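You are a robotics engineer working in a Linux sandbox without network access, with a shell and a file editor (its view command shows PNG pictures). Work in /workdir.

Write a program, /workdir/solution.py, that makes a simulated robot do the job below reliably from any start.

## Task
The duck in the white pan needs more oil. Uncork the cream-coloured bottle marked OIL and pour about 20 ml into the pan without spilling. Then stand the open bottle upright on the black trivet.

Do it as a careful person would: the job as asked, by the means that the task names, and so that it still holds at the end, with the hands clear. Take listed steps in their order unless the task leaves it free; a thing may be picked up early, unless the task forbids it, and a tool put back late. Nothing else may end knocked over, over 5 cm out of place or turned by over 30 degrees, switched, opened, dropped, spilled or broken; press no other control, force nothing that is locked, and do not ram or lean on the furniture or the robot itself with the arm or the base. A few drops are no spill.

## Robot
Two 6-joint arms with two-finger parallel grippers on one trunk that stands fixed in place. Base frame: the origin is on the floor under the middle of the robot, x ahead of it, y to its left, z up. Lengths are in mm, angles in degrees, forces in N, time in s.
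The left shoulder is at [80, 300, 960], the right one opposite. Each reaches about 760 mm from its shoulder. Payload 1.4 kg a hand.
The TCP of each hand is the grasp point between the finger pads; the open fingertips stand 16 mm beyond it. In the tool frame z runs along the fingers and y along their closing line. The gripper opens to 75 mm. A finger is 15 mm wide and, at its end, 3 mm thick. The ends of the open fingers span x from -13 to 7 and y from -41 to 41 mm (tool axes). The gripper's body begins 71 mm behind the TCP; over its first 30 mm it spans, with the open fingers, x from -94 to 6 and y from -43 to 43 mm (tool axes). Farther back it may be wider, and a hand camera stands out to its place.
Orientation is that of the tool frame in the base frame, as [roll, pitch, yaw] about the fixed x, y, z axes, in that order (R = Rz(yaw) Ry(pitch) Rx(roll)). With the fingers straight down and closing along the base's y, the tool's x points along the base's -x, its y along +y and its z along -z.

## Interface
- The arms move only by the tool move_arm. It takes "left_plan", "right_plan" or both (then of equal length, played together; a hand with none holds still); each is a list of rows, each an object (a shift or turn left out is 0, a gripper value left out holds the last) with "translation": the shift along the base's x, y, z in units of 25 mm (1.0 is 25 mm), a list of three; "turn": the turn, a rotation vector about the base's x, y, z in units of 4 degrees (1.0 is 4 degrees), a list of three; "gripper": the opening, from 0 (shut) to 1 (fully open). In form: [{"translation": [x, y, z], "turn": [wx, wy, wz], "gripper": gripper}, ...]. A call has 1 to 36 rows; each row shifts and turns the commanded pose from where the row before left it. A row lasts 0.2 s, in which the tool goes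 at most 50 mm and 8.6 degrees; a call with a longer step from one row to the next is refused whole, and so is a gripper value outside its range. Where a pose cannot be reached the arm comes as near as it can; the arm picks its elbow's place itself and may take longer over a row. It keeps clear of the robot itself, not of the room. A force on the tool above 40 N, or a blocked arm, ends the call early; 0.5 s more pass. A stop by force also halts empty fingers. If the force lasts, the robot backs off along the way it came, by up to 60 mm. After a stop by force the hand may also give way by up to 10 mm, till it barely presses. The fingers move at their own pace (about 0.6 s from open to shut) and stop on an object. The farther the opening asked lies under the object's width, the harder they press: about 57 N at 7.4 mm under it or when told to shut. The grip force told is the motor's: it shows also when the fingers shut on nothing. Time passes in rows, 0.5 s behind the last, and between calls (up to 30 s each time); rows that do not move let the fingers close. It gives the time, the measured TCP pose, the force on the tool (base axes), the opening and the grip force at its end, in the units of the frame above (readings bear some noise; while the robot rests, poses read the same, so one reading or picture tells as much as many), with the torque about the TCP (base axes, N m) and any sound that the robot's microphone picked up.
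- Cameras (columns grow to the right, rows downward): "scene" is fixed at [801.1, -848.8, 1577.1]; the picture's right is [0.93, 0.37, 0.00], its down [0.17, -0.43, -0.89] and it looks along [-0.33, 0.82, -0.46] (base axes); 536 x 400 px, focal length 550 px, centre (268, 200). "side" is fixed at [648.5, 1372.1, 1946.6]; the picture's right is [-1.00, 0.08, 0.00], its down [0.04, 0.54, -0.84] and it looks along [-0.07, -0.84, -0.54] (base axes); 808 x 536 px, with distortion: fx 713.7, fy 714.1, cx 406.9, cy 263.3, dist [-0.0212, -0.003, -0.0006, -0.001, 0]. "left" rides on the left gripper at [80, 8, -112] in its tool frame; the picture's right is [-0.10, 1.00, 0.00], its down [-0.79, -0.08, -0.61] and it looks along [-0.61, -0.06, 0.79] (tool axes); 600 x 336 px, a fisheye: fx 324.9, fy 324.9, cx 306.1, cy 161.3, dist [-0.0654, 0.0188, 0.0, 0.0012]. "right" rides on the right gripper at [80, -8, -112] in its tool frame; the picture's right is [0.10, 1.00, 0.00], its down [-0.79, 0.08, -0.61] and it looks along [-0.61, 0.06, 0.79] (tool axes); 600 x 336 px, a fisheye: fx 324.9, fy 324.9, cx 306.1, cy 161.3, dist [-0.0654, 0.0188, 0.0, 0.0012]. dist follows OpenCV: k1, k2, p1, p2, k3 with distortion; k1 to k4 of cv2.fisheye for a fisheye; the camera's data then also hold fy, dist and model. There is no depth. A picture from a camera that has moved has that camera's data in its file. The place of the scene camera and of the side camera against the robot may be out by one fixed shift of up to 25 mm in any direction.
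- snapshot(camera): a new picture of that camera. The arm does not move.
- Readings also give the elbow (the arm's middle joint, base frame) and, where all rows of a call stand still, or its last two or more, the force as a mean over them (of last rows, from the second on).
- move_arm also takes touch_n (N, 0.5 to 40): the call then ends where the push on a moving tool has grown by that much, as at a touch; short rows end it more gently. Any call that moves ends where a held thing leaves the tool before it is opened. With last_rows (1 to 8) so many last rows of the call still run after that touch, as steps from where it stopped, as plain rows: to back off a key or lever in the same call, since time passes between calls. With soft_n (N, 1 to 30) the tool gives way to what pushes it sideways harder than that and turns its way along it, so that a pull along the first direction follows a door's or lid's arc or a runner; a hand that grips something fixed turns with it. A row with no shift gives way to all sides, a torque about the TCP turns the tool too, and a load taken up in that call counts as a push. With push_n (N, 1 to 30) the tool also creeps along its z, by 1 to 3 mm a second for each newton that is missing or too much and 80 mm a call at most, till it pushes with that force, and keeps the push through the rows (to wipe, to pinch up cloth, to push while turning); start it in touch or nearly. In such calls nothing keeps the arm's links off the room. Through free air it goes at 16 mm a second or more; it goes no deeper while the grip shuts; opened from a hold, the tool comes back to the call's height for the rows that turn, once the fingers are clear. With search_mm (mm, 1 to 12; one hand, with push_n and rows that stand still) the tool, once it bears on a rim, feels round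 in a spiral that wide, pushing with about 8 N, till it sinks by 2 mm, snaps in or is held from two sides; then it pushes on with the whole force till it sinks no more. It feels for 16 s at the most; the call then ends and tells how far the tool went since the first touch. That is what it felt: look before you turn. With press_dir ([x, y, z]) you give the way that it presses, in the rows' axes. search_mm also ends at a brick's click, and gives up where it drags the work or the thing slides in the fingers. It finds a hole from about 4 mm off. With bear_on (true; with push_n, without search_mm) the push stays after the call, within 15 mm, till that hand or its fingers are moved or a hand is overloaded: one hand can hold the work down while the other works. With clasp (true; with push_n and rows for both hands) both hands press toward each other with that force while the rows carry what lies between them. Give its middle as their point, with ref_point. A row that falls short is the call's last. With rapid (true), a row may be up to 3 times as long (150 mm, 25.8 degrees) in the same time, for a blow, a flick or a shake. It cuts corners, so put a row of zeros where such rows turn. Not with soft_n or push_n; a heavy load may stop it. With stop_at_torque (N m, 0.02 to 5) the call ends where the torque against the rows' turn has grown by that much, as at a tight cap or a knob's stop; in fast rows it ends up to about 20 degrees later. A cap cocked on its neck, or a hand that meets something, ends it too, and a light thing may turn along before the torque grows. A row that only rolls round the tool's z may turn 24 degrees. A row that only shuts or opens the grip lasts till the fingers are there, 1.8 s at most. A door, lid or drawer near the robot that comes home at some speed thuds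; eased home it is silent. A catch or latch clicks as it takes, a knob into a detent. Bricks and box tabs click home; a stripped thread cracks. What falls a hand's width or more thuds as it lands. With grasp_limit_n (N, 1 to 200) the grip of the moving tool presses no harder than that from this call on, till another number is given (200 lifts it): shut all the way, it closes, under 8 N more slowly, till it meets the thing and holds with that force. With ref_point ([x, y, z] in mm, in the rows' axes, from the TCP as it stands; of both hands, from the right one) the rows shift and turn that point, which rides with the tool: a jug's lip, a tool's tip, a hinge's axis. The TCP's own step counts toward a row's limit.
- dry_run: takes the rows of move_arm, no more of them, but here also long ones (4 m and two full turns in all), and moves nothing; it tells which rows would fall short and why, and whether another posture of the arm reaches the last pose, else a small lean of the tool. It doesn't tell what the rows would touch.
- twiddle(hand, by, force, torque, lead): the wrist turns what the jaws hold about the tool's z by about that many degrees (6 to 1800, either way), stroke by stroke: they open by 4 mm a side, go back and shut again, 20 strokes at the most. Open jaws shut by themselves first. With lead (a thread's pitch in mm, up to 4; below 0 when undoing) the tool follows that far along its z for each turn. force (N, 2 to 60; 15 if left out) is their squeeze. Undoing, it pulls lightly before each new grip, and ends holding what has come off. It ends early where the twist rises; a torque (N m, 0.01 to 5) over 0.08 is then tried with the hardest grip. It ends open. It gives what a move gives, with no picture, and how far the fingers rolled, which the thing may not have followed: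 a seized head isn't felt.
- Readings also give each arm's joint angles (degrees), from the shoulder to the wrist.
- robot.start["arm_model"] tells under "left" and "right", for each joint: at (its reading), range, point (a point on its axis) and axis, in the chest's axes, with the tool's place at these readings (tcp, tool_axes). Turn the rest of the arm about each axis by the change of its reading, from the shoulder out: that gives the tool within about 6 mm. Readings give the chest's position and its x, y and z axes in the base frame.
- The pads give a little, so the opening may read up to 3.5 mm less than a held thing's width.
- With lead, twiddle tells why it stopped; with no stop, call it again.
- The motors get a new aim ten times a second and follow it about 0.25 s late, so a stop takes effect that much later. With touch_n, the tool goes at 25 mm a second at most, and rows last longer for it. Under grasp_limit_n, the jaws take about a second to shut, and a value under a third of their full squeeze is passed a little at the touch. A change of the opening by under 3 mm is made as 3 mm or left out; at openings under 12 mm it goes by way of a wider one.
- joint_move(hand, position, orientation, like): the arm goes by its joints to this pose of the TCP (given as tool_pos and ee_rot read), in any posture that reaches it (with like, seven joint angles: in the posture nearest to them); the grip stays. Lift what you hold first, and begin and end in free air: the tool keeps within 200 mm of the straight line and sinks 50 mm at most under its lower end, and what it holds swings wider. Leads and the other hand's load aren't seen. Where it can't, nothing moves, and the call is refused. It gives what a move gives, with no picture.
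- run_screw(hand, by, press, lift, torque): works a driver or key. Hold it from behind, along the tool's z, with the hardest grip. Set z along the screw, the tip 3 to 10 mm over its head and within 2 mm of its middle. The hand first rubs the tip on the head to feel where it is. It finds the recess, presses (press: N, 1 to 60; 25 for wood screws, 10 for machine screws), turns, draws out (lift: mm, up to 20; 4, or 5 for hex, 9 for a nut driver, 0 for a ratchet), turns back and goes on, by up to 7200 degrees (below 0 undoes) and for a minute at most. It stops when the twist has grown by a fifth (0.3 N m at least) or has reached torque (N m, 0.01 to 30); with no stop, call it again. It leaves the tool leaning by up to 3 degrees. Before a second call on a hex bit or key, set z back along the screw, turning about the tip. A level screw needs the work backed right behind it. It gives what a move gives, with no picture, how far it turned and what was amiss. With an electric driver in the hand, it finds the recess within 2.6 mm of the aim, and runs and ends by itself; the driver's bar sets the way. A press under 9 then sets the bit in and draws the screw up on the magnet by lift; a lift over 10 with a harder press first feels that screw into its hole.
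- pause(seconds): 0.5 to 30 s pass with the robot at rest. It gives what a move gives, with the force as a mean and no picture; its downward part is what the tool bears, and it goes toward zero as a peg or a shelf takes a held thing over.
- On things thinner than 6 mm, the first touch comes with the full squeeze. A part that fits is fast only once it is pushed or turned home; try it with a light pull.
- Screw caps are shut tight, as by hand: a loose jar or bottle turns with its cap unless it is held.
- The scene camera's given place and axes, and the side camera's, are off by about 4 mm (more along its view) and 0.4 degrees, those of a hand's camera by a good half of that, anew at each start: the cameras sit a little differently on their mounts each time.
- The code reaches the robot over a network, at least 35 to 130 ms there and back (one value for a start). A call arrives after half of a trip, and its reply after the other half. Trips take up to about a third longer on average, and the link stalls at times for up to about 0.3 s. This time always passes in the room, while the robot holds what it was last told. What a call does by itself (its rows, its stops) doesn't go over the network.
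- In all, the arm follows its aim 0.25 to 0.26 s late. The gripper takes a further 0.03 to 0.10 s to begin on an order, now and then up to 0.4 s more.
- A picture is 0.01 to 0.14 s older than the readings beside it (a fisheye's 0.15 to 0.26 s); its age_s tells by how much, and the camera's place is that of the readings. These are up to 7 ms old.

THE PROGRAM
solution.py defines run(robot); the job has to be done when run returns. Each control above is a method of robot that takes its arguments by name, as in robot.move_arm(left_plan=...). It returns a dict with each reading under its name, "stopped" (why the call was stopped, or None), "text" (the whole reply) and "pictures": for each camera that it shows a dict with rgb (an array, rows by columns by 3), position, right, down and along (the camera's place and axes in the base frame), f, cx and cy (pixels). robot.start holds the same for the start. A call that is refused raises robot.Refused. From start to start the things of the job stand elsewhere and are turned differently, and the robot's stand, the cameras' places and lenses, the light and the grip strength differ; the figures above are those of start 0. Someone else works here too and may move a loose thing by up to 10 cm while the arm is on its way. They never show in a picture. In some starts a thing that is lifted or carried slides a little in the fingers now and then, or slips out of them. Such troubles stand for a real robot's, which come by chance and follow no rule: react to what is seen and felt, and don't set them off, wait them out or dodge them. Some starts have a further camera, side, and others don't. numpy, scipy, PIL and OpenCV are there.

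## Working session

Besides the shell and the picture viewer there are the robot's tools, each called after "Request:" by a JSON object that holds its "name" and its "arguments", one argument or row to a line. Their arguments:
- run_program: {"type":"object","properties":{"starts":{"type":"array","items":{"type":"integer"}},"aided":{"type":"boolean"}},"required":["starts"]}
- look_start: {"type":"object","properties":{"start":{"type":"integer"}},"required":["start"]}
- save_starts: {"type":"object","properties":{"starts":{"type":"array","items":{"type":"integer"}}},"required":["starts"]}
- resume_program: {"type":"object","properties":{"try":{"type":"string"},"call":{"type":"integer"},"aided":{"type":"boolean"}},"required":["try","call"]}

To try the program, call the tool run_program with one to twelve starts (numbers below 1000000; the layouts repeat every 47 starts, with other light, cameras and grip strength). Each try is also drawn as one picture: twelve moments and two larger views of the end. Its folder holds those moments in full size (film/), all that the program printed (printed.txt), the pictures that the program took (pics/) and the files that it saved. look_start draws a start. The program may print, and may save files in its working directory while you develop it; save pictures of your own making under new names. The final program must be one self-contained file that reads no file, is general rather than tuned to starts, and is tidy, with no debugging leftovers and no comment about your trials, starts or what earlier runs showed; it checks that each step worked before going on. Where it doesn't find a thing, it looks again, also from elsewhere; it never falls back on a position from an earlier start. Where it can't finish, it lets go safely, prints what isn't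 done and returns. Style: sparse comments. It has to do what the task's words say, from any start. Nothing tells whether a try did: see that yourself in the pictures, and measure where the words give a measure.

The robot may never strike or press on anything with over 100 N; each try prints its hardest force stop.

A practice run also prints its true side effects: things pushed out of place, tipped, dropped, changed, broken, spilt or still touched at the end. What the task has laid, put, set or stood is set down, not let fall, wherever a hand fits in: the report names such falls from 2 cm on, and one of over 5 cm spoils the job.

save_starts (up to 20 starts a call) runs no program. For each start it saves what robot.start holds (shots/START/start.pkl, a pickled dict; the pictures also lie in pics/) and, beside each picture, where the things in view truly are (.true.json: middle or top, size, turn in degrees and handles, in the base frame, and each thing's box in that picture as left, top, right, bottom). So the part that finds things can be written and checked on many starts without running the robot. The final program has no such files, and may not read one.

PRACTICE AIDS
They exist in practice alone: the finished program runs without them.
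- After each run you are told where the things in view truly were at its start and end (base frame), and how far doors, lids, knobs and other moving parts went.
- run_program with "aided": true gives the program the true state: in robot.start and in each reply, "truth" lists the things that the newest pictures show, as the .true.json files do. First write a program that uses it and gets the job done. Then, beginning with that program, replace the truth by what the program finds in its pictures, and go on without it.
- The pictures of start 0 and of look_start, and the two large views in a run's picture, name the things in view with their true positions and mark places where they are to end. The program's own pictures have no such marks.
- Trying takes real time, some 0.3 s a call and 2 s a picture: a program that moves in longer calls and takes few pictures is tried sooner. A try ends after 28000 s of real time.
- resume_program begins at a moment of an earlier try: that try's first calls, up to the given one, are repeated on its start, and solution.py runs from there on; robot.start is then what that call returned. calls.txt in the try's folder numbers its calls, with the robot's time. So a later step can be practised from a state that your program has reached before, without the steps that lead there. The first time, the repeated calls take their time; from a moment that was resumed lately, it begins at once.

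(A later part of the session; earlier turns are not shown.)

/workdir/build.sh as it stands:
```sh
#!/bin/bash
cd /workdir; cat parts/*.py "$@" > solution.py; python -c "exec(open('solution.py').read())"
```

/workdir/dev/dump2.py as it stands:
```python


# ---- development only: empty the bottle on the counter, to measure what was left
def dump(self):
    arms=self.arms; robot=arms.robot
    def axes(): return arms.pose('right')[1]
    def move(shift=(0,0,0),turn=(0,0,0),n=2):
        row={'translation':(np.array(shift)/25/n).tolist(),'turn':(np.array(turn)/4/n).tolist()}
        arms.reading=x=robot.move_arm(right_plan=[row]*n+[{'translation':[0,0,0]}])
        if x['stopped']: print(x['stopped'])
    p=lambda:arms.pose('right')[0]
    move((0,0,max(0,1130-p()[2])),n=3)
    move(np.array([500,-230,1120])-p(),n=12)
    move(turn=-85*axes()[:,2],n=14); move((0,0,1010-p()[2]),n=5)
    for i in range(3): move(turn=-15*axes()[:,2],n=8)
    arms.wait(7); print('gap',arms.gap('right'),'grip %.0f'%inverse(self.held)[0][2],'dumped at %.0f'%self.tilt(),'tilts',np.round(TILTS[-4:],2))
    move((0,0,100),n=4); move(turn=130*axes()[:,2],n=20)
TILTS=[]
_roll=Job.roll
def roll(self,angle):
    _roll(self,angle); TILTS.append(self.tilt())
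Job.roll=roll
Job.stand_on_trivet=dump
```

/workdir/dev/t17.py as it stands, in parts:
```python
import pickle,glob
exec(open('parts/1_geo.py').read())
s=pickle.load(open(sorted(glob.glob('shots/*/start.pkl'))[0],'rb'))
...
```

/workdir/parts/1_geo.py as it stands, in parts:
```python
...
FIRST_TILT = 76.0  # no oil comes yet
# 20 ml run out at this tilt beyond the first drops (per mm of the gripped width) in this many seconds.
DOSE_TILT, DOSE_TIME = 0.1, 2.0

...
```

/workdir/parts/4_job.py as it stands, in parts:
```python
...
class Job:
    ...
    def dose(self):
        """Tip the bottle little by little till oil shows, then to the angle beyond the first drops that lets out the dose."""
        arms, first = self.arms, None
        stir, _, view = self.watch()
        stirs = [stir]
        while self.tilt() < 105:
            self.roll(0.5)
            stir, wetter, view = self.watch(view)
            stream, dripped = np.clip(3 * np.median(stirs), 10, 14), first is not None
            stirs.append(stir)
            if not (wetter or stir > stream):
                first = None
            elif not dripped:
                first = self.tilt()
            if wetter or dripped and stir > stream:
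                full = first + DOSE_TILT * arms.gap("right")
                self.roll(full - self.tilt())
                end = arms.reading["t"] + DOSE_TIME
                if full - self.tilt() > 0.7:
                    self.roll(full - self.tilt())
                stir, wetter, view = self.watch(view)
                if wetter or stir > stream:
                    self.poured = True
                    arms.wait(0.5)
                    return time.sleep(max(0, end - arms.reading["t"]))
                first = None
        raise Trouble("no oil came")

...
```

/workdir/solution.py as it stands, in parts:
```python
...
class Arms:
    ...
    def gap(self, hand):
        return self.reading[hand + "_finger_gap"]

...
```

Request:
{"name": "run_program", "arguments": {
  "starts": [1016,1017,1018,1019,1020,1021,1022,1023,1024,1025]
}}

```text
start 1016: the program ran to its end; ended at 209 s after 260 calls; force stops 0; side effects: spilled 74 ml or g; oil is still touched; something was spilt; picture: runs/100_start1016/film.png
truly, at the start (base frame, mm): oil bottle middle [566.0, -47.0, 976.0], turned -76.0 degrees; shallow casserole pan middle [770.0, -10.0, 934.0], turned -90.0 degrees; trivet top [419.0, 148.0, 918.0], turned -72.0 degrees; trivet middle [419.0, 148.0, 909.0], turned -72.0 degrees; cork stopper middle [566.0, -47.0, 1055.0], turned -76.0 degrees; slotted turner middle [758.0, 317.0, 916.0], turned -2.0 degrees; top drawer unit drawer middle [640.0, 450.0, 777.0], slid to 0.0 (shut 0.0, open 635.0)
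truly, at the end (base frame, mm): oil bottle middle [492.0, -223.0, 1105.0], turned -78.0 degrees; shallow casserole pan middle [770.0, -10.0, 934.0], turned -90.0 degrees; trivet top [419.0, 148.0, 918.0], turned -72.0 degrees; right zone key middle [624.0, -150.0, 905.0], slid to -0.0 (shut 0.0, open 2.0); middle zone key middle [624.0, -95.0, 905.0], slid to -0.0 (shut 0.0, open 2.0); trivet middle [419.0, 148.0, 909.0], turned -72.0 degrees; cork stopper middle [427.0, 355.0, 913.0], turned 100.0 degrees; duck piece middle [680.0, -90.0, 921.0], turned -90.0 degrees; duck piece middle [704.0, -108.0, 924.0], turned -90.0 degrees; left zone key middle [624.0, -40.0, 905.0], slid to -0.0 (shut 0.0, open 2.0); duck piece middle [665.0, -36.0, 921.0], turned -90.0 degrees; duck piece middle [690.0, -54.0, 923.0], turned -90.0 degrees; duck piece middle [704.0, -70.0, 920.0], turned -90.0 degrees; spoon rest middle [743.0, -225.0, 915.0], turned -89.0 degrees; duck piece middle [728.0, -94.0, 922.0], turned -90.0 degrees; duck piece middle [685.0, -7.0, 919.0], turned -90.0 degrees
truly, parts that move: top drawer unit drawer slides from 0 (shut) to 635 (open) mm: 0 at the start, 0 to 0 on the way, 0 at the end; middle zone key slides from 0 (shut) to 2 (open) mm: -0 at the start, -0 to -0 on the way, -0 at the end; right zone key slides from 0 (shut) to 2 (open) mm: -0 at the start, -0 to -0 on the way, -0 at the end; left zone key slides from 0 (shut) to 2 (open) mm: -0 at the start, -0 to -0 on the way, -0 at the end; plus key slides from 0 (shut) to 2 (open) mm: -0 at the start, -0 to -0 on the way, -0 at the end; minus key slides from 0 (shut) to 2 (open) mm: -0 at the start, -0 to -0 on the way, -0 at the end; hob power key slides from 0 (shut) to 2 (open) mm: -0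 at the start, -0 to -0 on the way, -0 at the end; top pan drawer unit pan drawer slides from 0 (shut) to 635 (open) mm: 0 at the start, 0 to 0 on the way, 0 at the end
gap 48.5 grip 91 dumped at 110 tilts [85.76 86.48 86.91 90.99]

start 1017: the program ran to its end; ended at 197 s after 279 calls; force stops 0; side effects: spilled 58 ml or g; oil is still touched; something was spilt; picture: runs/100_start1017/film.png
truly, at the start (base frame, mm): oil bottle middle [386.0, -197.0, 976.0], turned 5.0 degrees; shallow casserole pan middle [770.0, -160.0, 934.0], turned -90.0 degrees; trivet top [421.0, 18.0, 918.0], turned -134.0 degrees; cork stopper middle [386.0, -197.0, 1055.0], turned 5.0 degrees; trivet middle [421.0, 18.0, 909.0], turned -134.0 degrees; top drawer unit drawer middle [640.0, 300.0, 777.0], slid to 0.0 (shut 0.0, open 635.0); steel mixing bowl middle [715.0, 350.0, 950.0], turned -90.0 degrees; right zone key middle [624.0, -300.0, 905.0], slid to -0.0 (shut 0.0, open 2.0)
truly, at the end (base frame, mm): oil bottle middle [496.0, -225.0, 1099.0], turned -1.0 degrees; shallow casserole pan middle [770.0, -160.0, 934.0], turned -90.0 degrees; trivet top [421.0, 18.0, 918.0], turned -134.0 degrees; middle zone key middle [624.0, -245.0, 905.0], slid to -0.0 (shut 0.0, open 2.0); left zone key middle [624.0, -190.0, 905.0], slid to -0.0 (shut 0.0, open 2.0); cork stopper middle [437.0, 219.0, 913.0], turned 166.0 degrees; right zone key middle [624.0, -300.0, 905.0], slid to -0.0 (shut 0.0, open 2.0); duck piece middle [665.0, -186.0, 921.0], turned -90.0 degrees; plus key middle [624.0, -125.0, 905.0], slid to -0.0 (shut 0.0, open 2.0); duck piece middle [680.0, -240.0, 921.0], turned -90.0 degrees; duck piece middle [690.0, -204.0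, 923.0], turned -90.0 degrees; trivet middle [421.0, 18.0, 909.0], turned -134.0 degrees; duck piece middle [685.0, -157.0, 919.0], turned -90.0 degrees; minus key middle [624.0, -85.0, 905.0], slid to -0.0 (shut 0.0, open 2.0); duck piece middle [704.0, -258.0, 924.0], turned -90.0 degrees; duck piece middle [704.0, -220.0, 920.0], turned -90.0 degrees
truly, parts that move: top drawer unit drawer slides from 0 (shut) to 635 (open) mm: 0 at the start, 0 to 0 on the way, 0 at the end; right zone key slides from 0 (shut) to 2 (open) mm: -0 at the start, -0 to -0 on the way, -0 at the end; middle zone key slides from 0 (shut) to 2 (open) mm: -0 at the start, -0 to -0 on the way, -0 at the end; left zone key slides from 0 (shut) to 2 (open) mm: -0 at the start, -0 to -0 on the way, -0 at the end; plus key slides from 0 (shut) to 2 (open) mm: -0 at the start, -0 to -0 on the way, -0 at the end; minus key slides from 0 (shut) to 2 (open) mm: -0 at the start, -0 to -0 on the way, -0 at the end; hob power key slides from 0 (shut) to 2 (open) mm: -0 at the start, -0 to -0 on the way, -0 at the end
gap 42.5 grip 97 dumped at 116 tilts [87.3  87.88 88.47 92.3 ]

start 1018: the program ran to its end; ended at 233 s after 306 calls; force stops 0; side effects: spilled 78 ml or g; oil is still touched; something was spilt; picture: runs/100_start1018/film.png
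truly, at the start (base frame, mm): oil bottle middle [501.0, -173.0, 976.0], turned 82.0 degrees; shallow casserole pan middle [820.0, -210.0, 934.0], turned -90.0 degrees; trivet top [472.0, -9.0, 918.0], turned 147.0 degrees; cork stopper middle [501.0, -173.0, 1055.0], turned 82.0 degrees; trivet middle [472.0, -9.0, 909.0], turned 147.0 degrees; middle zone key middle [674.0, -295.0, 905.0], slid to -0.0 (shut 0.0, open 2.0); right zone key middle [674.0, -350.0, 905.0], slid to -0.0 (shut 0.0, open 2.0); left zone key middle [674.0, -240.0, 905.0], slid to -0.0 (shut 0.0, open 2.0); plus key middle [674.0, -175.0, 905.0], slid to -0.0 (shut 0.0, open 2.0); minus key middle [674.0, -135.0, 905.0], slid to -0.0 (shut 0.0, open 2.0); top drawer unit drawer middle [690.0, 250.0, 777.0], slid to 0.0 (shut 0.0, open 635.0); duck piece middle [715.0, -236.0, 921.0], turned -90.0 degrees; hob power key middle [674.0, -90.0, 905.0], slid to -0.0 (shut 0.0, open 2.0); duck piece middle [730.0, -290.0, 921.0], turned -90.0 degrees; top pan drawer unit pan drawer middle [689.0, -450.0, 776.0], slid to 0.0 (shut 0.0, open 635.0); duck piece middle [735.0, -207.0, 919.0], turned -90.0 degrees
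truly, at the end (base frame, mm): oil bottle middle [504.0, -229.0, 1076.0], turned 84.0 degrees; shallow casserole pan middle [820.0, -210.0, 934.0], turned -90.0 degrees; trivet top [472.0, -9.0, 918.0], turned 147.0 degrees; left zone key middle [674.0, -240.0, 905.0], slid to -0.0 (shut 0.0, open 2.0); plus key middle [674.0, -175.0, 905.0], slid to -0.0 (shut 0.0, open 2.0); middle zone key middle [674.0, -295.0, 905.0], slid to -0.0 (shut 0.0, open 2.0); cork stopper middle [482.0, 194.0, 913.0], turned -99.0 degrees; minus key middle [674.0, -135.0, 905.0], slid to -0.0 (shut 0.0, open 2.0); duck piece middle [715.0, -236.0, 921.0], turned -90.0 degrees; right zone key middle [674.0, -350.0, 905.0], slid to -0.0 (shut 0.0, open 2.0); trivet middle [472.0, -9.0, 909.0], turned 147.0 degrees; duck piece middle [718.0, -146.0, 924.0], turned -90.0 degrees; duck piece middle [735.0, -207.0, 919.0], turned -90.0 degrees; hob power key middle [674.0, -90.0, 905.0], slid to -0.0 (shut 0.0, open 2.0); duck piece middle [730.0, -290.0, 921.0], turned -90.0 degrees; duck piece middle [740.0, -254.0, 923.0], turned -90.0 degrees
truly, parts that move: middle zone key slides from 0 (shut) to 2 (open) mm: -0 at the start, -0 to -0 on the way, -0 at the end; right zone key slides from 0 (shut) to 2 (open) mm: -0 at the start, -0 to -0 on the way, -0 at the end; left zone key slides from 0 (shut) to 2 (open) mm: -0 at the start, -0 to -0 on the way, -0 at the end; plus key slides from 0 (shut) to 2 (open) mm: -0 at the start, -0 to -0 on the way, -0 at the end; minus key slides from 0 (shut) to 2 (open) mm: -0 at the start, -0 to -0 on the way, -0 at the end; top drawer unit drawer slides from 0 (shut) to 635 (open) mm: 0 at the start, 0 to 0 on the way, 0 at the end; hob power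 key slides from 0 (shut) to 2 (open) mm: -0 at the start, -0 to -0 on the way, -0 at the end; top pan drawer unit pan drawer slides from 0 (shut) to 635 (open) mm: 0 at the start, 0 to 0 on the way, 0 at the end
gap 48.3 grip 84 dumped at 119 tilts [87.19 87.77 88.26 92.82]

start 1019: the program ran to its end; ended at 255 s after 408 calls; force stops 0; side effects: spilled 57 ml or g; oil is still touched; something was spilt; picture: runs/100_start1019/film.png
truly, at the start (base frame, mm): oil bottle middle [437.0, -170.0, 976.0], turned -99.0 degrees; shallow casserole pan middle [770.0, -160.0, 934.0], turned -90.0 degrees; trivet top [459.0, 35.0, 918.0], turned 96.0 degrees; trivet middle [459.0, 35.0, 909.0], turned 96.0 degrees; cork stopper middle [437.0, -170.0, 1055.0], turned -99.0 degrees; top drawer unit drawer middle [640.0, 300.0, 777.0], slid to 0.0 (shut 0.0, open 635.0); steel mixing bowl middle [715.0, 350.0, 950.0], turned -90.0 degrees; right zone key middle [624.0, -300.0, 905.0], slid to -0.0 (shut 0.0, open 2.0); middle zone key middle [624.0, -245.0, 905.0], slid to -0.0 (shut 0.0, open 2.0)
truly, at the end (base frame, mm): oil bottle middle [504.0, -227.0, 1083.0], turned -87.0 degrees; shallow casserole pan middle [770.0, -160.0, 934.0], turned -90.0 degrees; trivet top [459.0, 35.0, 918.0], turned 96.0 degrees; middle zone key middle [624.0, -245.0, 905.0], slid to -0.0 (shut 0.0, open 2.0); left zone key middle [624.0, -190.0, 905.0], slid to -0.0 (shut 0.0, open 2.0); right zone key middle [624.0, -300.0, 905.0], slid to -0.0 (shut 0.0, open 2.0); duck piece middle [665.0, -186.0, 921.0], turned -91.0 degrees; plus key middle [624.0, -125.0, 905.0], slid to -0.0 (shut 0.0, open 2.0); duck piece middle [690.0, -204.0, 923.0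], turned -90.0 degrees; duck piece middle [704.0, -258.0, 924.0], turned -90.0 degrees; minus key middle [624.0, -85.0, 905.0], slid to -0.0 (shut 0.0, open 2.0); duck piece middle [704.0, -220.0, 920.0], turned -90.0 degrees; cork stopper middle [475.0, 244.0, 913.0], turned 82.0 degrees; duck piece middle [668.0, -96.0, 924.0], turned -90.0 degrees; duck piece middle [720.0, -268.0, 921.0], turned -90.0 degrees; duck piece middle [691.0, -94.0, 920.0], turned -90.0 degrees
truly, parts that move: top drawer unit drawer slides from 0 (shut) to 635 (open) mm: 0 at the start, 0 to 0 on the way, 0 at the end; right zone key slides from 0 (shut) to 2 (open) mm: -0 at the start, -0 to -0 on the way, -0 at the end; middle zone key slides from 0 (shut) to 2 (open) mm: -0 at the start, -0 to -0 on the way, -0 at the end; left zone key slides from 0 (shut) to 2 (open) mm: -0 at the start, -0 to -0 on the way, -0 at the end; plus key slides from 0 (shut) to 2 (open) mm: -0 at the start, -0 to -0 on the way, -0 at the end; minus key slides from 0 (shut) to 2 (open) mm: -0 at the start, -0 to -0 on the way, -0 at the end; hob power key slides from 0 (shut) to 2 (open) mm: -0 at the start, -0 to -0 on the way, -0 at the end
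gap 48.6 grip 84 dumped at 110 tilts [93.17 93.67 93.77 98.11]

start 1020: the program ran to its end; ended at 196 s after 267 calls; force stops 0; side effects: spilled 61 ml or g; oil is still touched; something was spilt; picture: runs/100_start1020/film.png
truly, at the start (base frame, mm): oil bottle middle [429.0, -200.0, 976.0], turned 85.0 degrees; shallow casserole pan middle [820.0, -210.0, 934.0], turned -90.0 degrees; trivet top [490.0, -19.0, 918.0], turned 127.0 degrees; cork stopper middle [429.0, -200.0, 1055.0], turned 85.0 degrees; trivet middle [490.0, -19.0, 909.0], turned 127.0 degrees; middle zone key middle [674.0, -295.0, 905.0], slid to -0.0 (shut 0.0, open 2.0); right zone key middle [674.0, -350.0, 905.0], slid to -0.0 (shut 0.0, open 2.0); left zone key middle [674.0, -240.0, 905.0], slid to -0.0 (shut 0.0, open 2.0); plus key middle [674.0, -175.0, 905.0], slid to -0.0 (shut 0.0, open 2.0); top drawer unit drawer middle [690.0, 250.0, 777.0], slid to 0.0 (shut 0.0, open 635.0); minus key middle [674.0, -135.0, 905.0], slid to -0.0 (shut 0.0, open 2.0); duck piece middle [715.0, -236.0, 921.0], turned -90.0 degrees; top pan drawer unit pan drawer middle [689.0, -450.0, 776.0], slid to 0.0 (shut 0.0, open 635.0); duck piece middle [730.0, -290.0, 921.0], turned -90.0 degrees; hob power key middle [674.0, -90.0, 905.0], slid to -0.0 (shut 0.0, open 2.0); duck piece middle [735.0, -207.0, 919.0], turned -90.0 degrees
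truly, at the end (base frame, mm): oil bottle middle [496.0, -227.0, 1094.0], turned 83.0 degrees; shallow casserole pan middle [820.0, -210.0, 934.0], turned -90.0 degrees; trivet top [490.0, -19.0, 918.0], turned 127.0 degrees; cork stopper middle [494.0, 184.0, 913.0], turned -104.0 degrees; left zone key middle [674.0, -240.0, 905.0], slid to -0.0 (shut 0.0, open 2.0); plus key middle [674.0, -175.0, 905.0], slid to -0.0 (shut 0.0, open 2.0); middle zone key middle [674.0, -295.0, 905.0], slid to -0.0 (shut 0.0, open 2.0); trivet middle [490.0, -19.0, 909.0], turned 127.0 degrees; minus key middle [674.0, -135.0, 905.0], slid to -0.0 (shut 0.0, open 2.0); duck piece middle [718.0, -237.0, 920.0], turned 173.0 degrees; right zone key middle [674.0, -350.0, 905.0], slid to -0.0 (shut 0.0, open 2.0); hob power key middle [674.0, -90.0, 905.0], slid to -0.0 (shut 0.0, open 2.0); duck piece middle [734.0, -201.0, 929.0], turned 162.0 degrees; duck piece middle [736.0, -291.0, 921.0], turned 4.0 degrees; duck piece middle [732.0, -133.0, 926.0], turned -129.0 degrees; duck piece middle [747.0, -248.0, 924.0], turned 157.0 degrees
truly, parts that move: middle zone key slides from 0 (shut) to 2 (open) mm: -0 at the start, -0 to -0 on the way, -0 at the end; right zone key slides from 0 (shut) to 2 (open) mm: -0 at the start, -0 to -0 on the way, -0 at the end; left zone key slides from 0 (shut) to 2 (open) mm: -0 at the start, -0 to -0 on the way, -0 at the end; plus key slides from 0 (shut) to 2 (open) mm: -0 at the start, -0 to -0 on the way, -0 at the end; top drawer unit drawer slides from 0 (shut) to 635 (open) mm: 0 at the start, 0 to 0 on the way, 0 at the end; minus key slides from 0 (shut) to 2 (open) mm: -0 at the start, -0 to -0 on the way, -0 at the end; top pan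 drawer unit pan drawer slides from 0 (shut) to 635 (open) mm: 0 at the start, 0 to 0 on the way, 0 at the end; hob power key slides from 0 (shut) to 2 (open) mm: -0 at the start, -0 to -0 on the way, -0 at the end
gap 48.5 grip 87 dumped at 118 tilts [87.33 87.92 91.92 93.02]

start 1021: the program ran to its end; ended at 223 s after 311 calls; force stops 0; side effects: spilled 59 ml or g; oil is still touched; something was spilt; picture: runs/100_start1021/film.png
truly, at the start (base frame, mm): oil bottle middle [393.0, -119.0, 976.0], turned 109.0 degrees; shallow casserole pan middle [770.0, -60.0, 934.0], turned -90.0 degrees; trivet top [419.0, 214.0, 918.0], turned -81.0 degrees; trivet middle [419.0, 214.0, 909.0], turned -81.0 degrees; cork stopper middle [393.0, -119.0, 1055.0], turned 109.0 degrees; hob power key middle [624.0, 60.0, 905.0], slid to -0.0 (shut 0.0, open 2.0); top drawer unit drawer middle [640.0, 400.0, 777.0], slid to 0.0 (shut 0.0, open 635.0); slotted turner middle [758.0, 267.0, 916.0], turned -2.0 degrees; steel mixing bowl middle [715.0, 450.0, 950.0], turned -90.0 degrees
truly, at the end (base frame, mm): oil bottle middle [497.0, -225.0, 1106.0], turned 98.0 degrees; shallow casserole pan middle [770.0, -60.0, 934.0], turned -90.0 degrees; trivet top [419.0, 214.0, 918.0], turned -81.0 degrees; right zone key middle [624.0, -200.0, 905.0], slid to -0.0 (shut 0.0, open 2.0); middle zone key middle [624.0, -145.0, 905.0], slid to -0.0 (shut 0.0, open 2.0); left zone key middle [624.0, -90.0, 905.0], slid to -0.0 (shut 0.0, open 2.0); trivet middle [419.0, 214.0, 909.0], turned -81.0 degrees; duck piece middle [665.0, -86.0, 921.0], turned -90.0 degrees; duck piece middle [690.0, -104.0, 923.0], turned -90.0 degrees; duck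 piece middle [704.0, -120.0, 920.0], turned -90.0 degrees; cork stopper middle [423.0, 417.0, 913.0], turned -73.0 degrees; duck piece middle [728.0, -144.0, 922.0], turned -90.0 degrees; plus key middle [624.0, -25.0, 905.0], slid to -0.0 (shut 0.0, open 2.0); duck piece middle [685.0, -57.0, 919.0], turned -90.0 degrees; duck piece middle [709.0, -73.0, 918.0], turned -90.0 degrees; spoon rest middle [743.0, -275.0, 915.0], turned -89.0 degrees
truly, parts that move: hob power key slides from 0 (shut) to 2 (open) mm: -0 at the start, -0 to -0 on the way, -0 at the end; top drawer unit drawer slides from 0 (shut) to 635 (open) mm: 0 at the start, 0 to 0 on the way, 0 at the end; right zone key slides from 0 (shut) to 2 (open) mm: -0 at the start, -0 to -0 on the way, -0 at the end; middle zone key slides from 0 (shut) to 2 (open) mm: -0 at the start, -0 to -0 on the way, -0 at the end; left zone key slides from 0 (shut) to 2 (open) mm: -0 at the start, -0 to -0 on the way, -0 at the end; plus key slides from 0 (shut) to 2 (open) mm: -0 at the start, -0 to -0 on the way, -0 at the end; minus key slides from 0 (shut) to 2 (open) mm: -0 at the start, -0 to -0 on the way, -0 at the end; top pan drawer unit pan drawer slides from 0 (shut) to 635 (open) mm: 0 at the start, 0 to 0 on the way, 0 at the end
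gap 48.3 grip 81 dumped at 114 tilts [89.15 90.04 90.31 94.91]

start 1022: the program ran to its end; ended at 173 s after 244 calls; force stops 0; side effects: spilled 72 ml or g; oil is still touched; something was spilt; picture: runs/100_start1022/film.png
truly, at the start (base frame, mm): oil bottle middle [408.0, -40.0, 976.0], turned -123.0 degrees; shallow casserole pan middle [770.0, -60.0, 934.0], turned -90.0 degrees; trivet top [445.0, 139.0, 918.0], turned 101.0 degrees; trivet middle [445.0, 139.0, 909.0], turned 101.0 degrees; cork stopper middle [408.0, -40.0, 1055.0], turned -123.0 degrees; hob power key middle [624.0, 60.0, 905.0], slid to -0.0 (shut 0.0, open 2.0); top drawer unit drawer middle [640.0, 400.0, 777.0], slid to 0.0 (shut 0.0, open 635.0); slotted turner middle [758.0, 267.0, 916.0], turned -2.0 degrees; minus key middle [624.0, 15.0, 905.0], slid to -0.0 (shut 0.0, open 2.0); steel mixing bowl middle [715.0, 450.0, 950.0], turned -90.0 degrees
truly, at the end (base frame, mm): oil bottle middle [500.0, -225.0, 1092.0], turned -173.0 degrees; shallow casserole pan middle [770.0, -60.0, 934.0], turned -90.0 degrees; trivet top [445.0, 139.0, 918.0], turned 101.0 degrees; right zone key middle [624.0, -200.0, 905.0], slid to -0.0 (shut 0.0, open 2.0); middle zone key middle [624.0, -145.0, 905.0], slid to -0.0 (shut 0.0, open 2.0); left zone key middle [624.0, -90.0, 905.0], slid to -0.0 (shut 0.0, open 2.0); duck piece middle [680.0, -140.0, 921.0], turned -90.0 degrees; duck piece middle [704.0, -158.0, 924.0], turned -90.0 degrees; trivet middle [445.0, 139.0, 909.0], turned 101.0 degrees; duck piece middle [665.0, -86.0, 921.0], turned -90.0 degrees; duck piece middle [690.0, -104.0, 923.0], turned -90.0 degrees; duck piece middle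 [720.0, -168.0, 921.0], turned -90.0 degrees; duck piece middle [704.0, -120.0, 920.0], turned -90.0 degrees; cork stopper middle [469.0, 351.0, 913.0], turned 6.0 degrees; duck piece middle [728.0, -144.0, 922.0], turned -90.0 degrees; plus key middle [624.0, -25.0, 905.0], slid to -0.0 (shut 0.0, open 2.0)
truly, parts that move: hob power key slides from 0 (shut) to 2 (open) mm: -0 at the start, -0 to -0 on the way, -0 at the end; top drawer unit drawer slides from 0 (shut) to 635 (open) mm: 0 at the start, 0 to 0 on the way, 0 at the end; minus key slides from 0 (shut) to 2 (open) mm: -0 at the start, -0 to -0 on the way, -0 at the end; middle zone key slides from 0 (shut) to 2 (open) mm: -0 at the start, -0 to -0 on the way, -0 at the end; left zone key slides from 0 (shut) to 2 (open) mm: -0 at the start, -0 to -0 on the way, -0 at the end; right zone key slides from 0 (shut) to 2 (open) mm: -0 at the start, -0 to -0 on the way, -0 at the end; plus key slides from 0 (shut) to 2 (open) mm: -0 at the start, -0 to -0 on the way, -0 at the end; top pan drawer unit pan drawer slides from 0 (shut) to 635 (open) mm: 0 at the start, 0 to 0 on the way, 0 at the end
gap 42.6 grip 83 dumped at 107 tilts [84.82 85.21 85.71 89.49]

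start 1023: the program ran to its end; ended at 201 s after 312 calls; force stops 0; side effects: spilled 63 ml or g; oil is still touched; something was spilt; picture: runs/100_start1023/film.png
truly, at the start (base frame, mm): oil bottle middle [426.0, -131.0, 976.0], turned 23.0 degrees; shallow casserole pan middle [770.0, -60.0, 934.0], turned -90.0 degrees; trivet top [450.0, 193.0, 918.0], turned 164.0 degrees; trivet middle [450.0, 193.0, 909.0], turned 164.0 degrees; cork stopper middle [426.0, -131.0, 1055.0], turned 23.0 degrees; hob power key middle [624.0, 60.0, 905.0], slid to -0.0 (shut 0.0, open 2.0); top drawer unit drawer middle [640.0, 400.0, 777.0], slid to 0.0 (shut 0.0, open 635.0); slotted turner middle [758.0, 267.0, 916.0], turned -2.0 degrees; steel mixing bowl middle [715.0, 450.0, 950.0], turned -90.0 degrees; minus key middle [624.0, 15.0, 905.0], slid to -0.0 (shut 0.0, open 2.0)
truly, at the end (base frame, mm): oil bottle middle [500.0, -228.0, 1094.0], turned 10.0 degrees; shallow casserole pan middle [770.0, -60.0, 934.0], turned -90.0 degrees; trivet top [450.0, 193.0, 918.0], turned 164.0 degrees; right zone key middle [624.0, -200.0, 905.0], slid to -0.0 (shut 0.0, open 2.0); middle zone key middle [624.0, -145.0, 905.0], slid to -0.0 (shut 0.0, open 2.0); duck piece middle [680.0, -140.0, 921.0], turned -90.0 degrees; left zone key middle [624.0, -90.0, 905.0], slid to -0.0 (shut 0.0, open 2.0); trivet middle [450.0, 193.0, 909.0], turned 164.0 degrees; duck piece middle [704.0, -158.0, 924.0], turned -90.0 degrees; duck piece middle [665.0, -86.0, 921.0], turned -90.0 degrees; duck piece middle [690.0, -104.0, 923.0], turned -90.0 degrees; duck piece middle [720.0, -168.0, 921.0], turned -90.0 degrees; duck piece middle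 [704.0, -120.0, 920.0], turned -90.0 degrees; cork stopper middle [462.0, 398.0, 913.0], turned -165.0 degrees; duck piece middle [728.0, -144.0, 922.0], turned -90.0 degrees; plus key middle [624.0, -25.0, 905.0], slid to -0.0 (shut 0.0, open 2.0)
truly, parts that move: hob power key slides from 0 (shut) to 2 (open) mm: -0 at the start, -0 to -0 on the way, -0 at the end; top drawer unit drawer slides from 0 (shut) to 635 (open) mm: 0 at the start, 0 to 0 on the way, 0 at the end; minus key slides from 0 (shut) to 2 (open) mm: -0 at the start, -0 to -0 on the way, -0 at the end; right zone key slides from 0 (shut) to 2 (open) mm: -0 at the start, -0 to -0 on the way, -0 at the end; middle zone key slides from 0 (shut) to 2 (open) mm: -0 at the start, -0 to -0 on the way, -0 at the end; left zone key slides from 0 (shut) to 2 (open) mm: -0 at the start, -0 to -0 on the way, -0 at the end; plus key slides from 0 (shut) to 2 (open) mm: -0 at the start, -0 to -0 on the way, -0 at the end
gap 42.6 grip 83 dumped at 113 tilts [90.07 90.33 91.01 94.41]

start 1024: the program ran to its end; ended at 220 s after 315 calls; force stops 0; side effects: spilled 83 ml or g; oil is still touched; something was spilt; picture: runs/100_start1024/film.png
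truly, at the start (base frame, mm): oil bottle middle [486.0, -66.0, 976.0], turned 179.0 degrees; shallow casserole pan middle [770.0, -60.0, 934.0], turned -90.0 degrees; trivet top [422.0, 216.0, 918.0], turned -169.0 degrees; trivet middle [422.0, 216.0, 909.0], turned -169.0 degrees; cork stopper middle [486.0, -66.0, 1055.0], turned 179.0 degrees; hob power key middle [624.0, 60.0, 905.0], slid to -0.0 (shut 0.0, open 2.0); top drawer unit drawer middle [640.0, 400.0, 777.0], slid to 0.0 (shut 0.0, open 635.0); slotted turner middle [758.0, 267.0, 916.0], turned -2.0 degrees; steel mixing bowl middle [715.0, 450.0, 950.0], turned -90.0 degrees; minus key middle [624.0, 15.0, 905.0], slid to -0.0 (shut 0.0, open 2.0)
truly, at the end (base frame, mm): oil bottle middle [501.0, -230.0, 1094.0], turned -173.0 degrees; shallow casserole pan middle [770.0, -60.0, 934.0], turned -90.0 degrees; trivet top [422.0, 216.0, 918.0], turned -169.0 degrees; right zone key middle [624.0, -200.0, 905.0], slid to -0.0 (shut 0.0, open 2.0); middle zone key middle [624.0, -145.0, 905.0], slid to -0.0 (shut 0.0, open 2.0); duck piece middle [680.0, -140.0, 921.0], turned -90.0 degrees; left zone key middle [624.0, -90.0, 905.0], slid to -0.0 (shut 0.0, open 2.0); duck piece middle [704.0, -158.0, 924.0], turned -90.0 degrees; trivet middle [422.0, 216.0, 909.0], turned -169.0 degrees; duck piece middle [665.0, -86.0, 921.0], turned -90.0 degrees; duck piece middle [689.0, -104.0, 923.0], turned -90.0 degrees; duck piece middle [720.0, -168.0, 921.0], turned -90.0 degrees; duck piece middle [704.0, -120.0, 920.0], turned -90.0 degrees; duck piece middle [728.0, -144.0, 922.0], turned -90.0 degrees; plus key middle [624.0, -25.0, 905.0], slid to -0.0 (shut 0.0, open 2.0); cork stopper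 middle [433.0, 420.0, 913.0], turned 21.0 degrees
truly, parts that move: hob power key slides from 0 (shut) to 2 (open) mm: -0 at the start, -0 to -0 on the way, -0 at the end; top drawer unit drawer slides from 0 (shut) to 635 (open) mm: 0 at the start, 0 to 0 on the way, 0 at the end; minus key slides from 0 (shut) to 2 (open) mm: -0 at the start, -0 to -0 on the way, -0 at the end; middle zone key slides from 0 (shut) to 2 (open) mm: -0 at the start, -0 to -0 on the way, -0 at the end; left zone key slides from 0 (shut) to 2 (open) mm: -0 at the start, -0 to -0 on the way, -0 at the end; right zone key slides from 0 (shut) to 2 (open) mm: -0 at the start, -0 to -0 on the way, -0 at the end; plus key slides from 0 (shut) to 2 (open) mm: -0 at the start, -0 to -0 on the way, -0 at the end
gap 42.7 grip 84 dumped at 114 tilts [88.36 88.75 89.42 93.3 ]

start 1025: the program ran to its end; ended at 199 s after 278 calls; force stops 0; side effects: spilled 64 ml or g; oil is still touched; something was spilt; picture: runs/100_start1025/film.png
truly, at the start (base frame, mm): oil bottle middle [573.0, -110.0, 976.0], turned 11.0 degrees; shallow casserole pan middle [770.0, -60.0, 934.0], turned -90.0 degrees; trivet top [478.0, 61.0, 918.0], turned -164.0 degrees; trivet middle [478.0, 61.0, 909.0], turned -164.0 degrees; hob power key middle [624.0, 60.0, 905.0], slid to -0.0 (shut 0.0, open 2.0); top drawer unit drawer middle [640.0, 400.0, 777.0], slid to 0.0 (shut 0.0, open 635.0); slotted turner middle [758.0, 267.0, 916.0], turned -2.0 degrees; steel mixing bowl middle [715.0, 450.0, 950.0], turned -90.0 degrees; minus key middle [624.0, 15.0, 905.0], slid to -0.0 (shut 0.0, open 2.0)
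truly, at the end (base frame, mm): oil bottle middle [498.0, -224.0, 1103.0], turned 8.0 degrees; shallow casserole pan middle [770.0, -60.0, 934.0], turned -90.0 degrees; trivet top [478.0, 61.0, 918.0], turned -164.0 degrees; cork stopper middle [407.0, 293.0, 912.0], turned 178.0 degrees; right zone key middle [624.0, -200.0, 905.0], slid to -0.0 (shut 0.0, open 2.0); middle zone key middle [624.0, -145.0, 905.0], slid to -0.0 (shut 0.0, open 2.0); trivet middle [478.0, 61.0, 909.0], turned -164.0 degrees; left zone key middle [624.0, -90.0, 905.0], slid to -0.0 (shut 0.0, open 2.0); duck piece middle [693.0, -135.0, 920.0], turned -98.0 degrees; duck piece middle [681.0, -102.0, 916.0], turned 141.0 degrees; duck piece middle [713.0, -148.0, 925.0], turned -86.0 degrees; duck piece middle [729.0, -167.0, 920.0], turned -68.0 degrees; duck piece middle [721.0, -120.0, 926.0], turned -2.0 degrees; plus key middle [624.0, -25.0, 905.0], slid to -0.0 (shut 0.0, open 2.0); duck piece middle [714.0, -93.0, 925.0], turned 37.0 degrees; duck piece middle [748.0, -152.0, 922.0], turned -153.0 degrees
truly, parts that move: hob power key slides from 0 (shut) to 2 (open) mm: -0 at the start, -0 to -0 on the way, -0 at the end; top drawer unit drawer slides from 0 (shut) to 635 (open) mm: 0 at the start, 0 to 0 on the way, 0 at the end; minus key slides from 0 (shut) to 2 (open) mm: -0 at the start, -0 to -0 on the way, -0 at the end; right zone key slides from 0 (shut) to 2 (open) mm: -0 at the start, -0 to -0 on the way, -0 at the end; middle zone key slides from 0 (shut) to 2 (open) mm: -0 at the start, -0 to -0 on the way, -0 at the end; left zone key slides from 0 (shut) to 2 (open) mm: -0 at the start, -0 to -0 on the way, -0 at the end; plus key slides from 0 (shut) to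 2 (open) mm: -0 at the start, -0 to -0 on the way, -0 at the end
The cork has slipped out of the hand.
gap 42.5 grip 92 dumped at 111 tilts [87.06 87.54 87.92 91.91]
```

```bash
cd /workdir && ./build.sh && md5sum solution.py && cd runs/100_start1025 && awk 'NR<=110{printf "%s:%s%s ", $1,$2, substr($4,1,1)}' calls.txt; echo; ls pics | grep png | head -40 | tr '\n' ' '; ls film
```

```text
4594d0bb85f4fca473b2e0b5569ad78b  solution.py
1:1.3m 2:1.4s 3:1.5s 4:5.4m 5:5.5s 6:7.7m 7:7.8s 8:9.9m 9:10.9m 10:11.0s 11:13.1m 12:14.5m 13:15.9m 14:16.0s 15:17.5m 16:17.6s 17:18.6m 18:20.4m 19:24.2m 20:25.6m 21:26.6m 22:31.3m 23:33.1m 24:34.1m 25:34.2s 26:36.3m 27:36.4s 28:38.1m 29:39.5m 30:40.5m 31:43.1m 32:45.7m 33:48.3m 34:51.3m 35:54.0m 36:56.7m 37:59.4m 38:62.6m 39:65.7m 40:69.1m 41:73.0m 42:73.0s 43:75.6m 44:77.0m 45:79.0m 46:80.2m 47:82.4m 48:82.5s 49:82.8s 50:83.0s 51:83.2s 52:86.0m 53:86.1s 54:86.4s 55:86.6s 56:87.8m 57:92.8m 58:92.9s 59:93.2s 60:95.7m 61:97.2m 62:98.6m 63:98.7s 64:99.0s 65:99.1s 66:99.3s 67:99.4s 68:99.6s 69:100.8m 70:100.9s 71:101.1s 72:101.2s 73:101.4s 74:101.5s 75:102.8m 76:102.8s 77:103.0s 78:103.2s 79:103.3s 80:103.5s 81:104.7m 82:104.8s 83:104.9s 84:105.1s 85:105.3s 86:105.4s 87:106.6m 88:106.7s 89:106.9s 90:107.0s 91:107.2s 92:107.3s 93:108.6m 94:108.7s 95:108.8s 96:109.0s 97:109.1s 98:109.3s 99:110.5m 100:110.6s 101:110.9s 102:111.1s 103:111.2s 104:111.4s 105:112.6m 106:112.7s 107:112.8s 108:113.0s 109:113.2s 110:113.3s 
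000_left.png 000_right.png 000_scene.png 000_side.png 002_scene.png 003_side.png 005_right.png 008_right.png 011_right.png 016_right.png 018_right.png 030_left.png 033_left.png 054_left.png 061_left.png 062_right.png 063_scene.png 064_side.png 066_right.png 067_scene.png 068_side.png 072_right.png 073_right.png 078_right.png 079_right.png 080_right.png 081_right.png 082_right.png 083_right.png 085_right.png 086_right.png 087_right.png 088_right.png 089_right.png 091_right.png 092_right.png 093_right.png 094_right.png 095_right.png 098_right.png 00_0s.png
01_13s.png
02_31s.png
03_43s.png
04_59s.png
05_79s.png
06_93s.png
07_110s.png
08_130s.png
09_146s.png
10_170s.png
11_199s.png
```

View /workdir/runs/100_start1025/film.png

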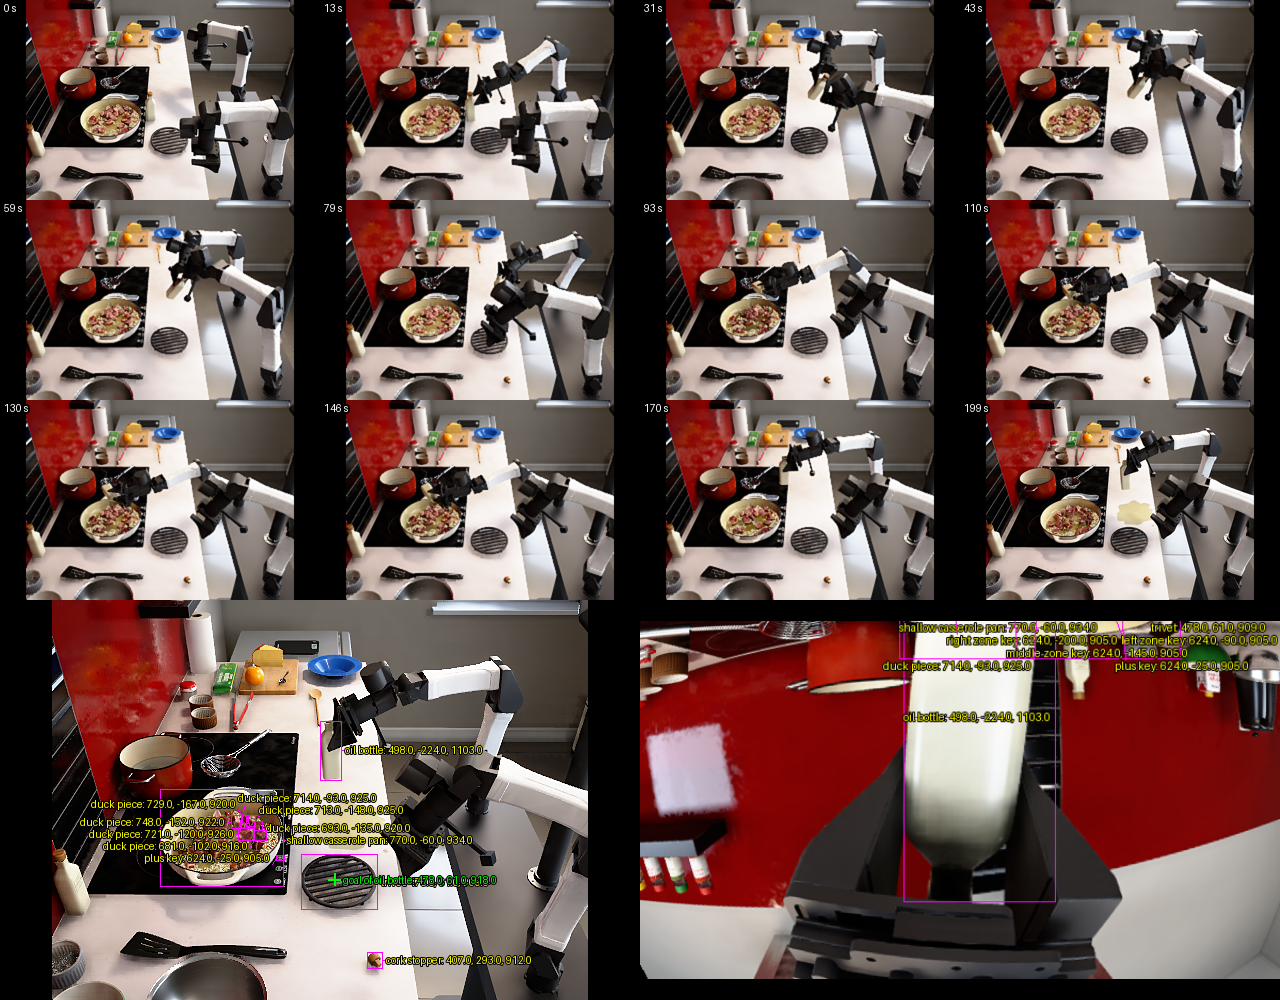

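```bash
cd /workdir/dev && python - <<'EOF'
import cv2,numpy as np,glob
d='/workdir/runs/100_start1025/pics/'
a=[np.rot90(cv2.imread(d+f),2) for f in ('033_left.png','054_left.png')]
e='/workdir/runs/077_start1025/pics/'
L=sorted(glob.glob(e+'*_left.png')); print(L)
b=[np.rot90(cv2.imread(f),2) for f in L[1:7]]
while len(b)<6: b.append(0*a[0])
ims=a+b
cv2.imwrite('v.png',np.vstack([np.hstack(ims[i:i+2]) for i in range(0,8,2)]))
EOF
awk 'NR<=100{printf "%s:%s%s ", $1,$2, substr($4,1,1)}' ../runs/077_start1025/calls.txt
```

```text
['/workdir/runs/077_start1025/pics/000_left.png', '/workdir/runs/077_start1025/pics/060_left.png', '/workdir/runs/077_start1025/pics/064_left.png', '/workdir/runs/077_start1025/pics/068_left.png', '/workdir/runs/077_start1025/pics/091_left.png', '/workdir/runs/077_start1025/pics/113_left.png', '/workdir/runs/077_start1025/pics/374_left.png', '/workdir/runs/077_start1025/pics/380_left.png', '/workdir/runs/077_start1025/pics/387_left.png', '/workdir/runs/077_start1025/pics/394_left.png']
1:1.2m 2:1.3s 3:1.4s 4:5.3m 5:5.4s 6:7.6m 7:7.7s 8:9.8m 9:9.9s 10:12.0m 11:13.2m 12:14.6m 13:14.7s 14:15.9m 15:16.1s 16:17.5m 17:17.6s 18:18.6m 19:20.6m 20:22.2m 21:23.6m 22:25.1m 23:26.4m 24:26.6s 25:26.7s 26:28.9m 27:29.0s 28:31.2m 29:31.3s 30:33.4m 31:33.5s 32:35.5m 33:36.9m 34:38.4m 35:39.5m 36:39.5s 37:40.8m 38:41.8m 39:42.8m 40:42.9s 41:44.6m 42:44.7s 43:45.8m 44:47.6m 45:51.4m 46:52.8m 47:53.9m 48:58.5m 49:60.4m 50:61.6m 51:61.7s 52:63.5m 53:64.6m 54:64.7s 55:66.0m 56:67.0m 57:68.0m 58:68.1s 59:69.8m 60:71.2m 61:72.6m 62:73.6m 63:76.2m 64:78.8m 65:81.4m 66:84.2m 67:86.8m 68:89.4m 69:92.0m 70:95.0m 71:98.0m 72:101.4m 73:105.2m 74:105.3s 75:107.5m 76:109.1m 77:110.3m 78:111.1m 79:111.9m 80:112.7m 81:113.5m 82:114.3m 83:115.1m 84:116.0m 85:116.8m 86:117.6m 87:118.4m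 88:119.2m 89:120.4m 90:122.4m 91:123.6m 92:125.8m 93:125.9s 94:126.1s 95:126.4s 96:126.5s 97:129.4m 98:129.5s 99:129.7s 100:129.8s 
```

View /workdir/dev/v.png

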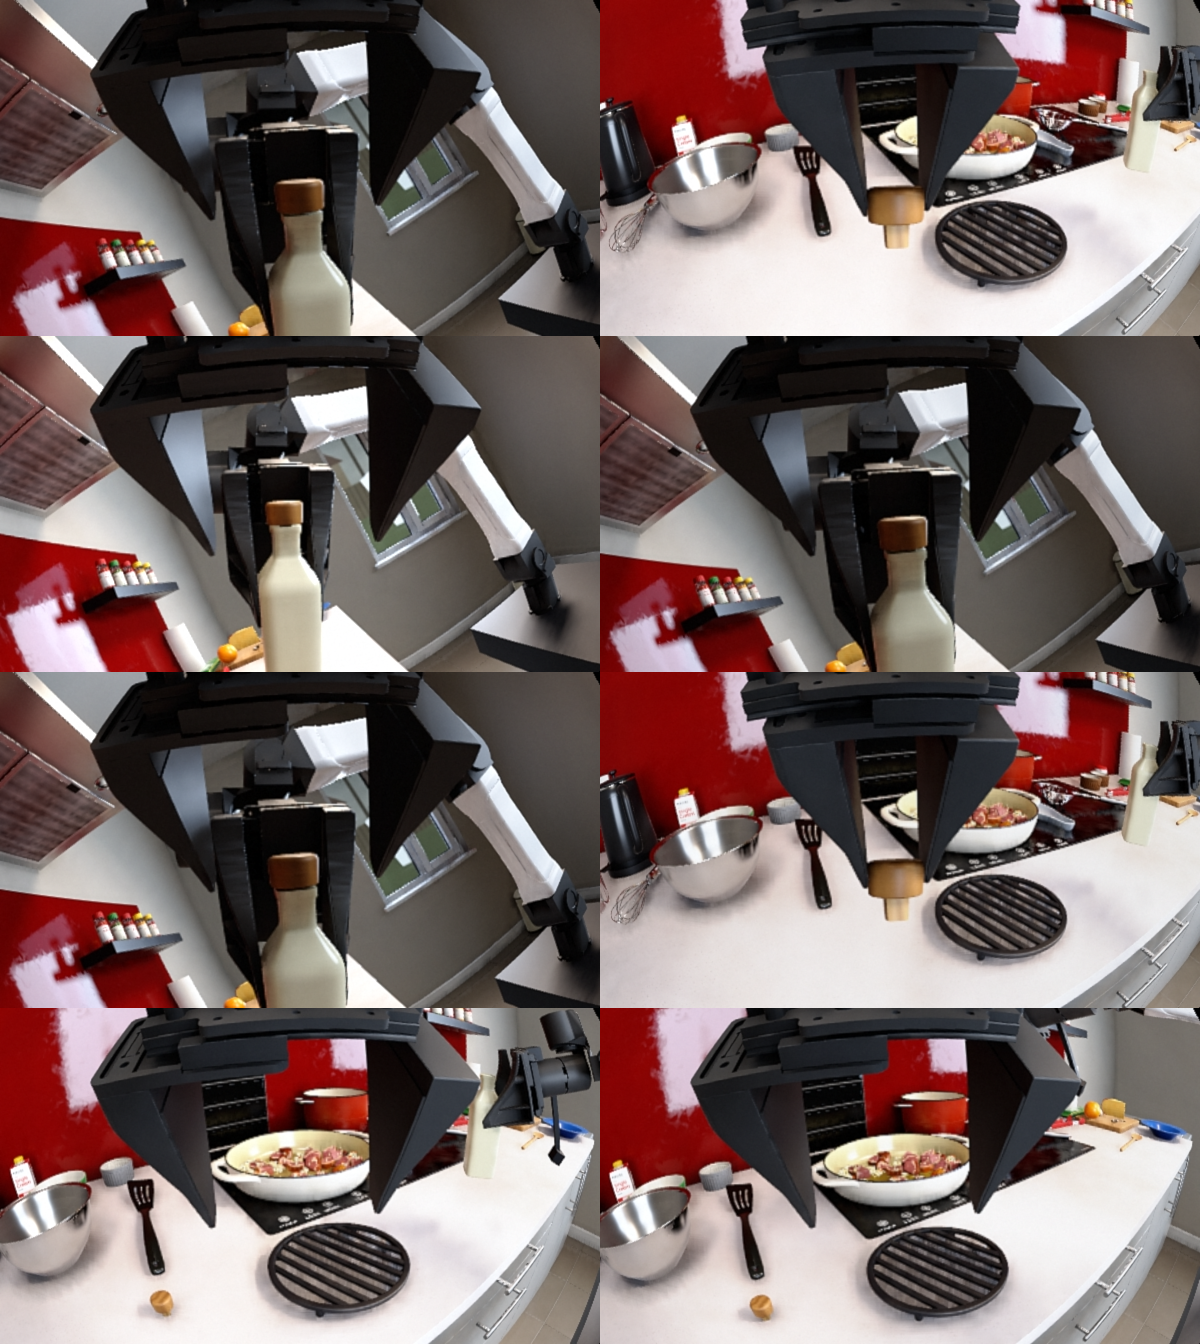

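```bash
cd /workdir && cp -r parts dev/parts_v9 && python - <<'EOF'
p='parts/1_geo.py'; s=open(p).read()
s=s.replace("# 20 ml run out at this tilt beyond the first drops (per mm of the gripped width) in this many seconds.\nDOSE_TILT, DOSE_TIME = 0.1, 2.0","DOSE_TILT, DOSE_TIME = 4.65, 2.0  # 20 ml run out at this tilt beyond the first drops in this many seconds")
open(p,'w').write(s)
p='parts/4_job.py'; s=open(p).read()
s=s.replace('first + DOSE_TILT * arms.gap("right")','first + DOSE_TILT'); open(p,'w').write(s)
EOF
./build.sh && diff solution.py dev/solution_077.py; cp solution.py dev/solution_101.py; md5sum solution.py; ./build.sh dev/dump2.py
```

```text
29c29,30
< DOSE_TILT, DOSE_TIME = 4.65, 2.0  # 20 ml run out at this tilt beyond the first drops in this many seconds
---
> # 20 ml run out at this tilt beyond the first drops (per mm of the gripped width) in this many seconds.
> DOSE_TILT, DOSE_TIME = 0.1, 2.0
1031c1032
<                 full = first + DOSE_TILT
---
>                 full = first + DOSE_TILT * arms.gap("right")
8f0d9b81c9d6fb4f0ad39dda3c1d4fd1  solution.py
```

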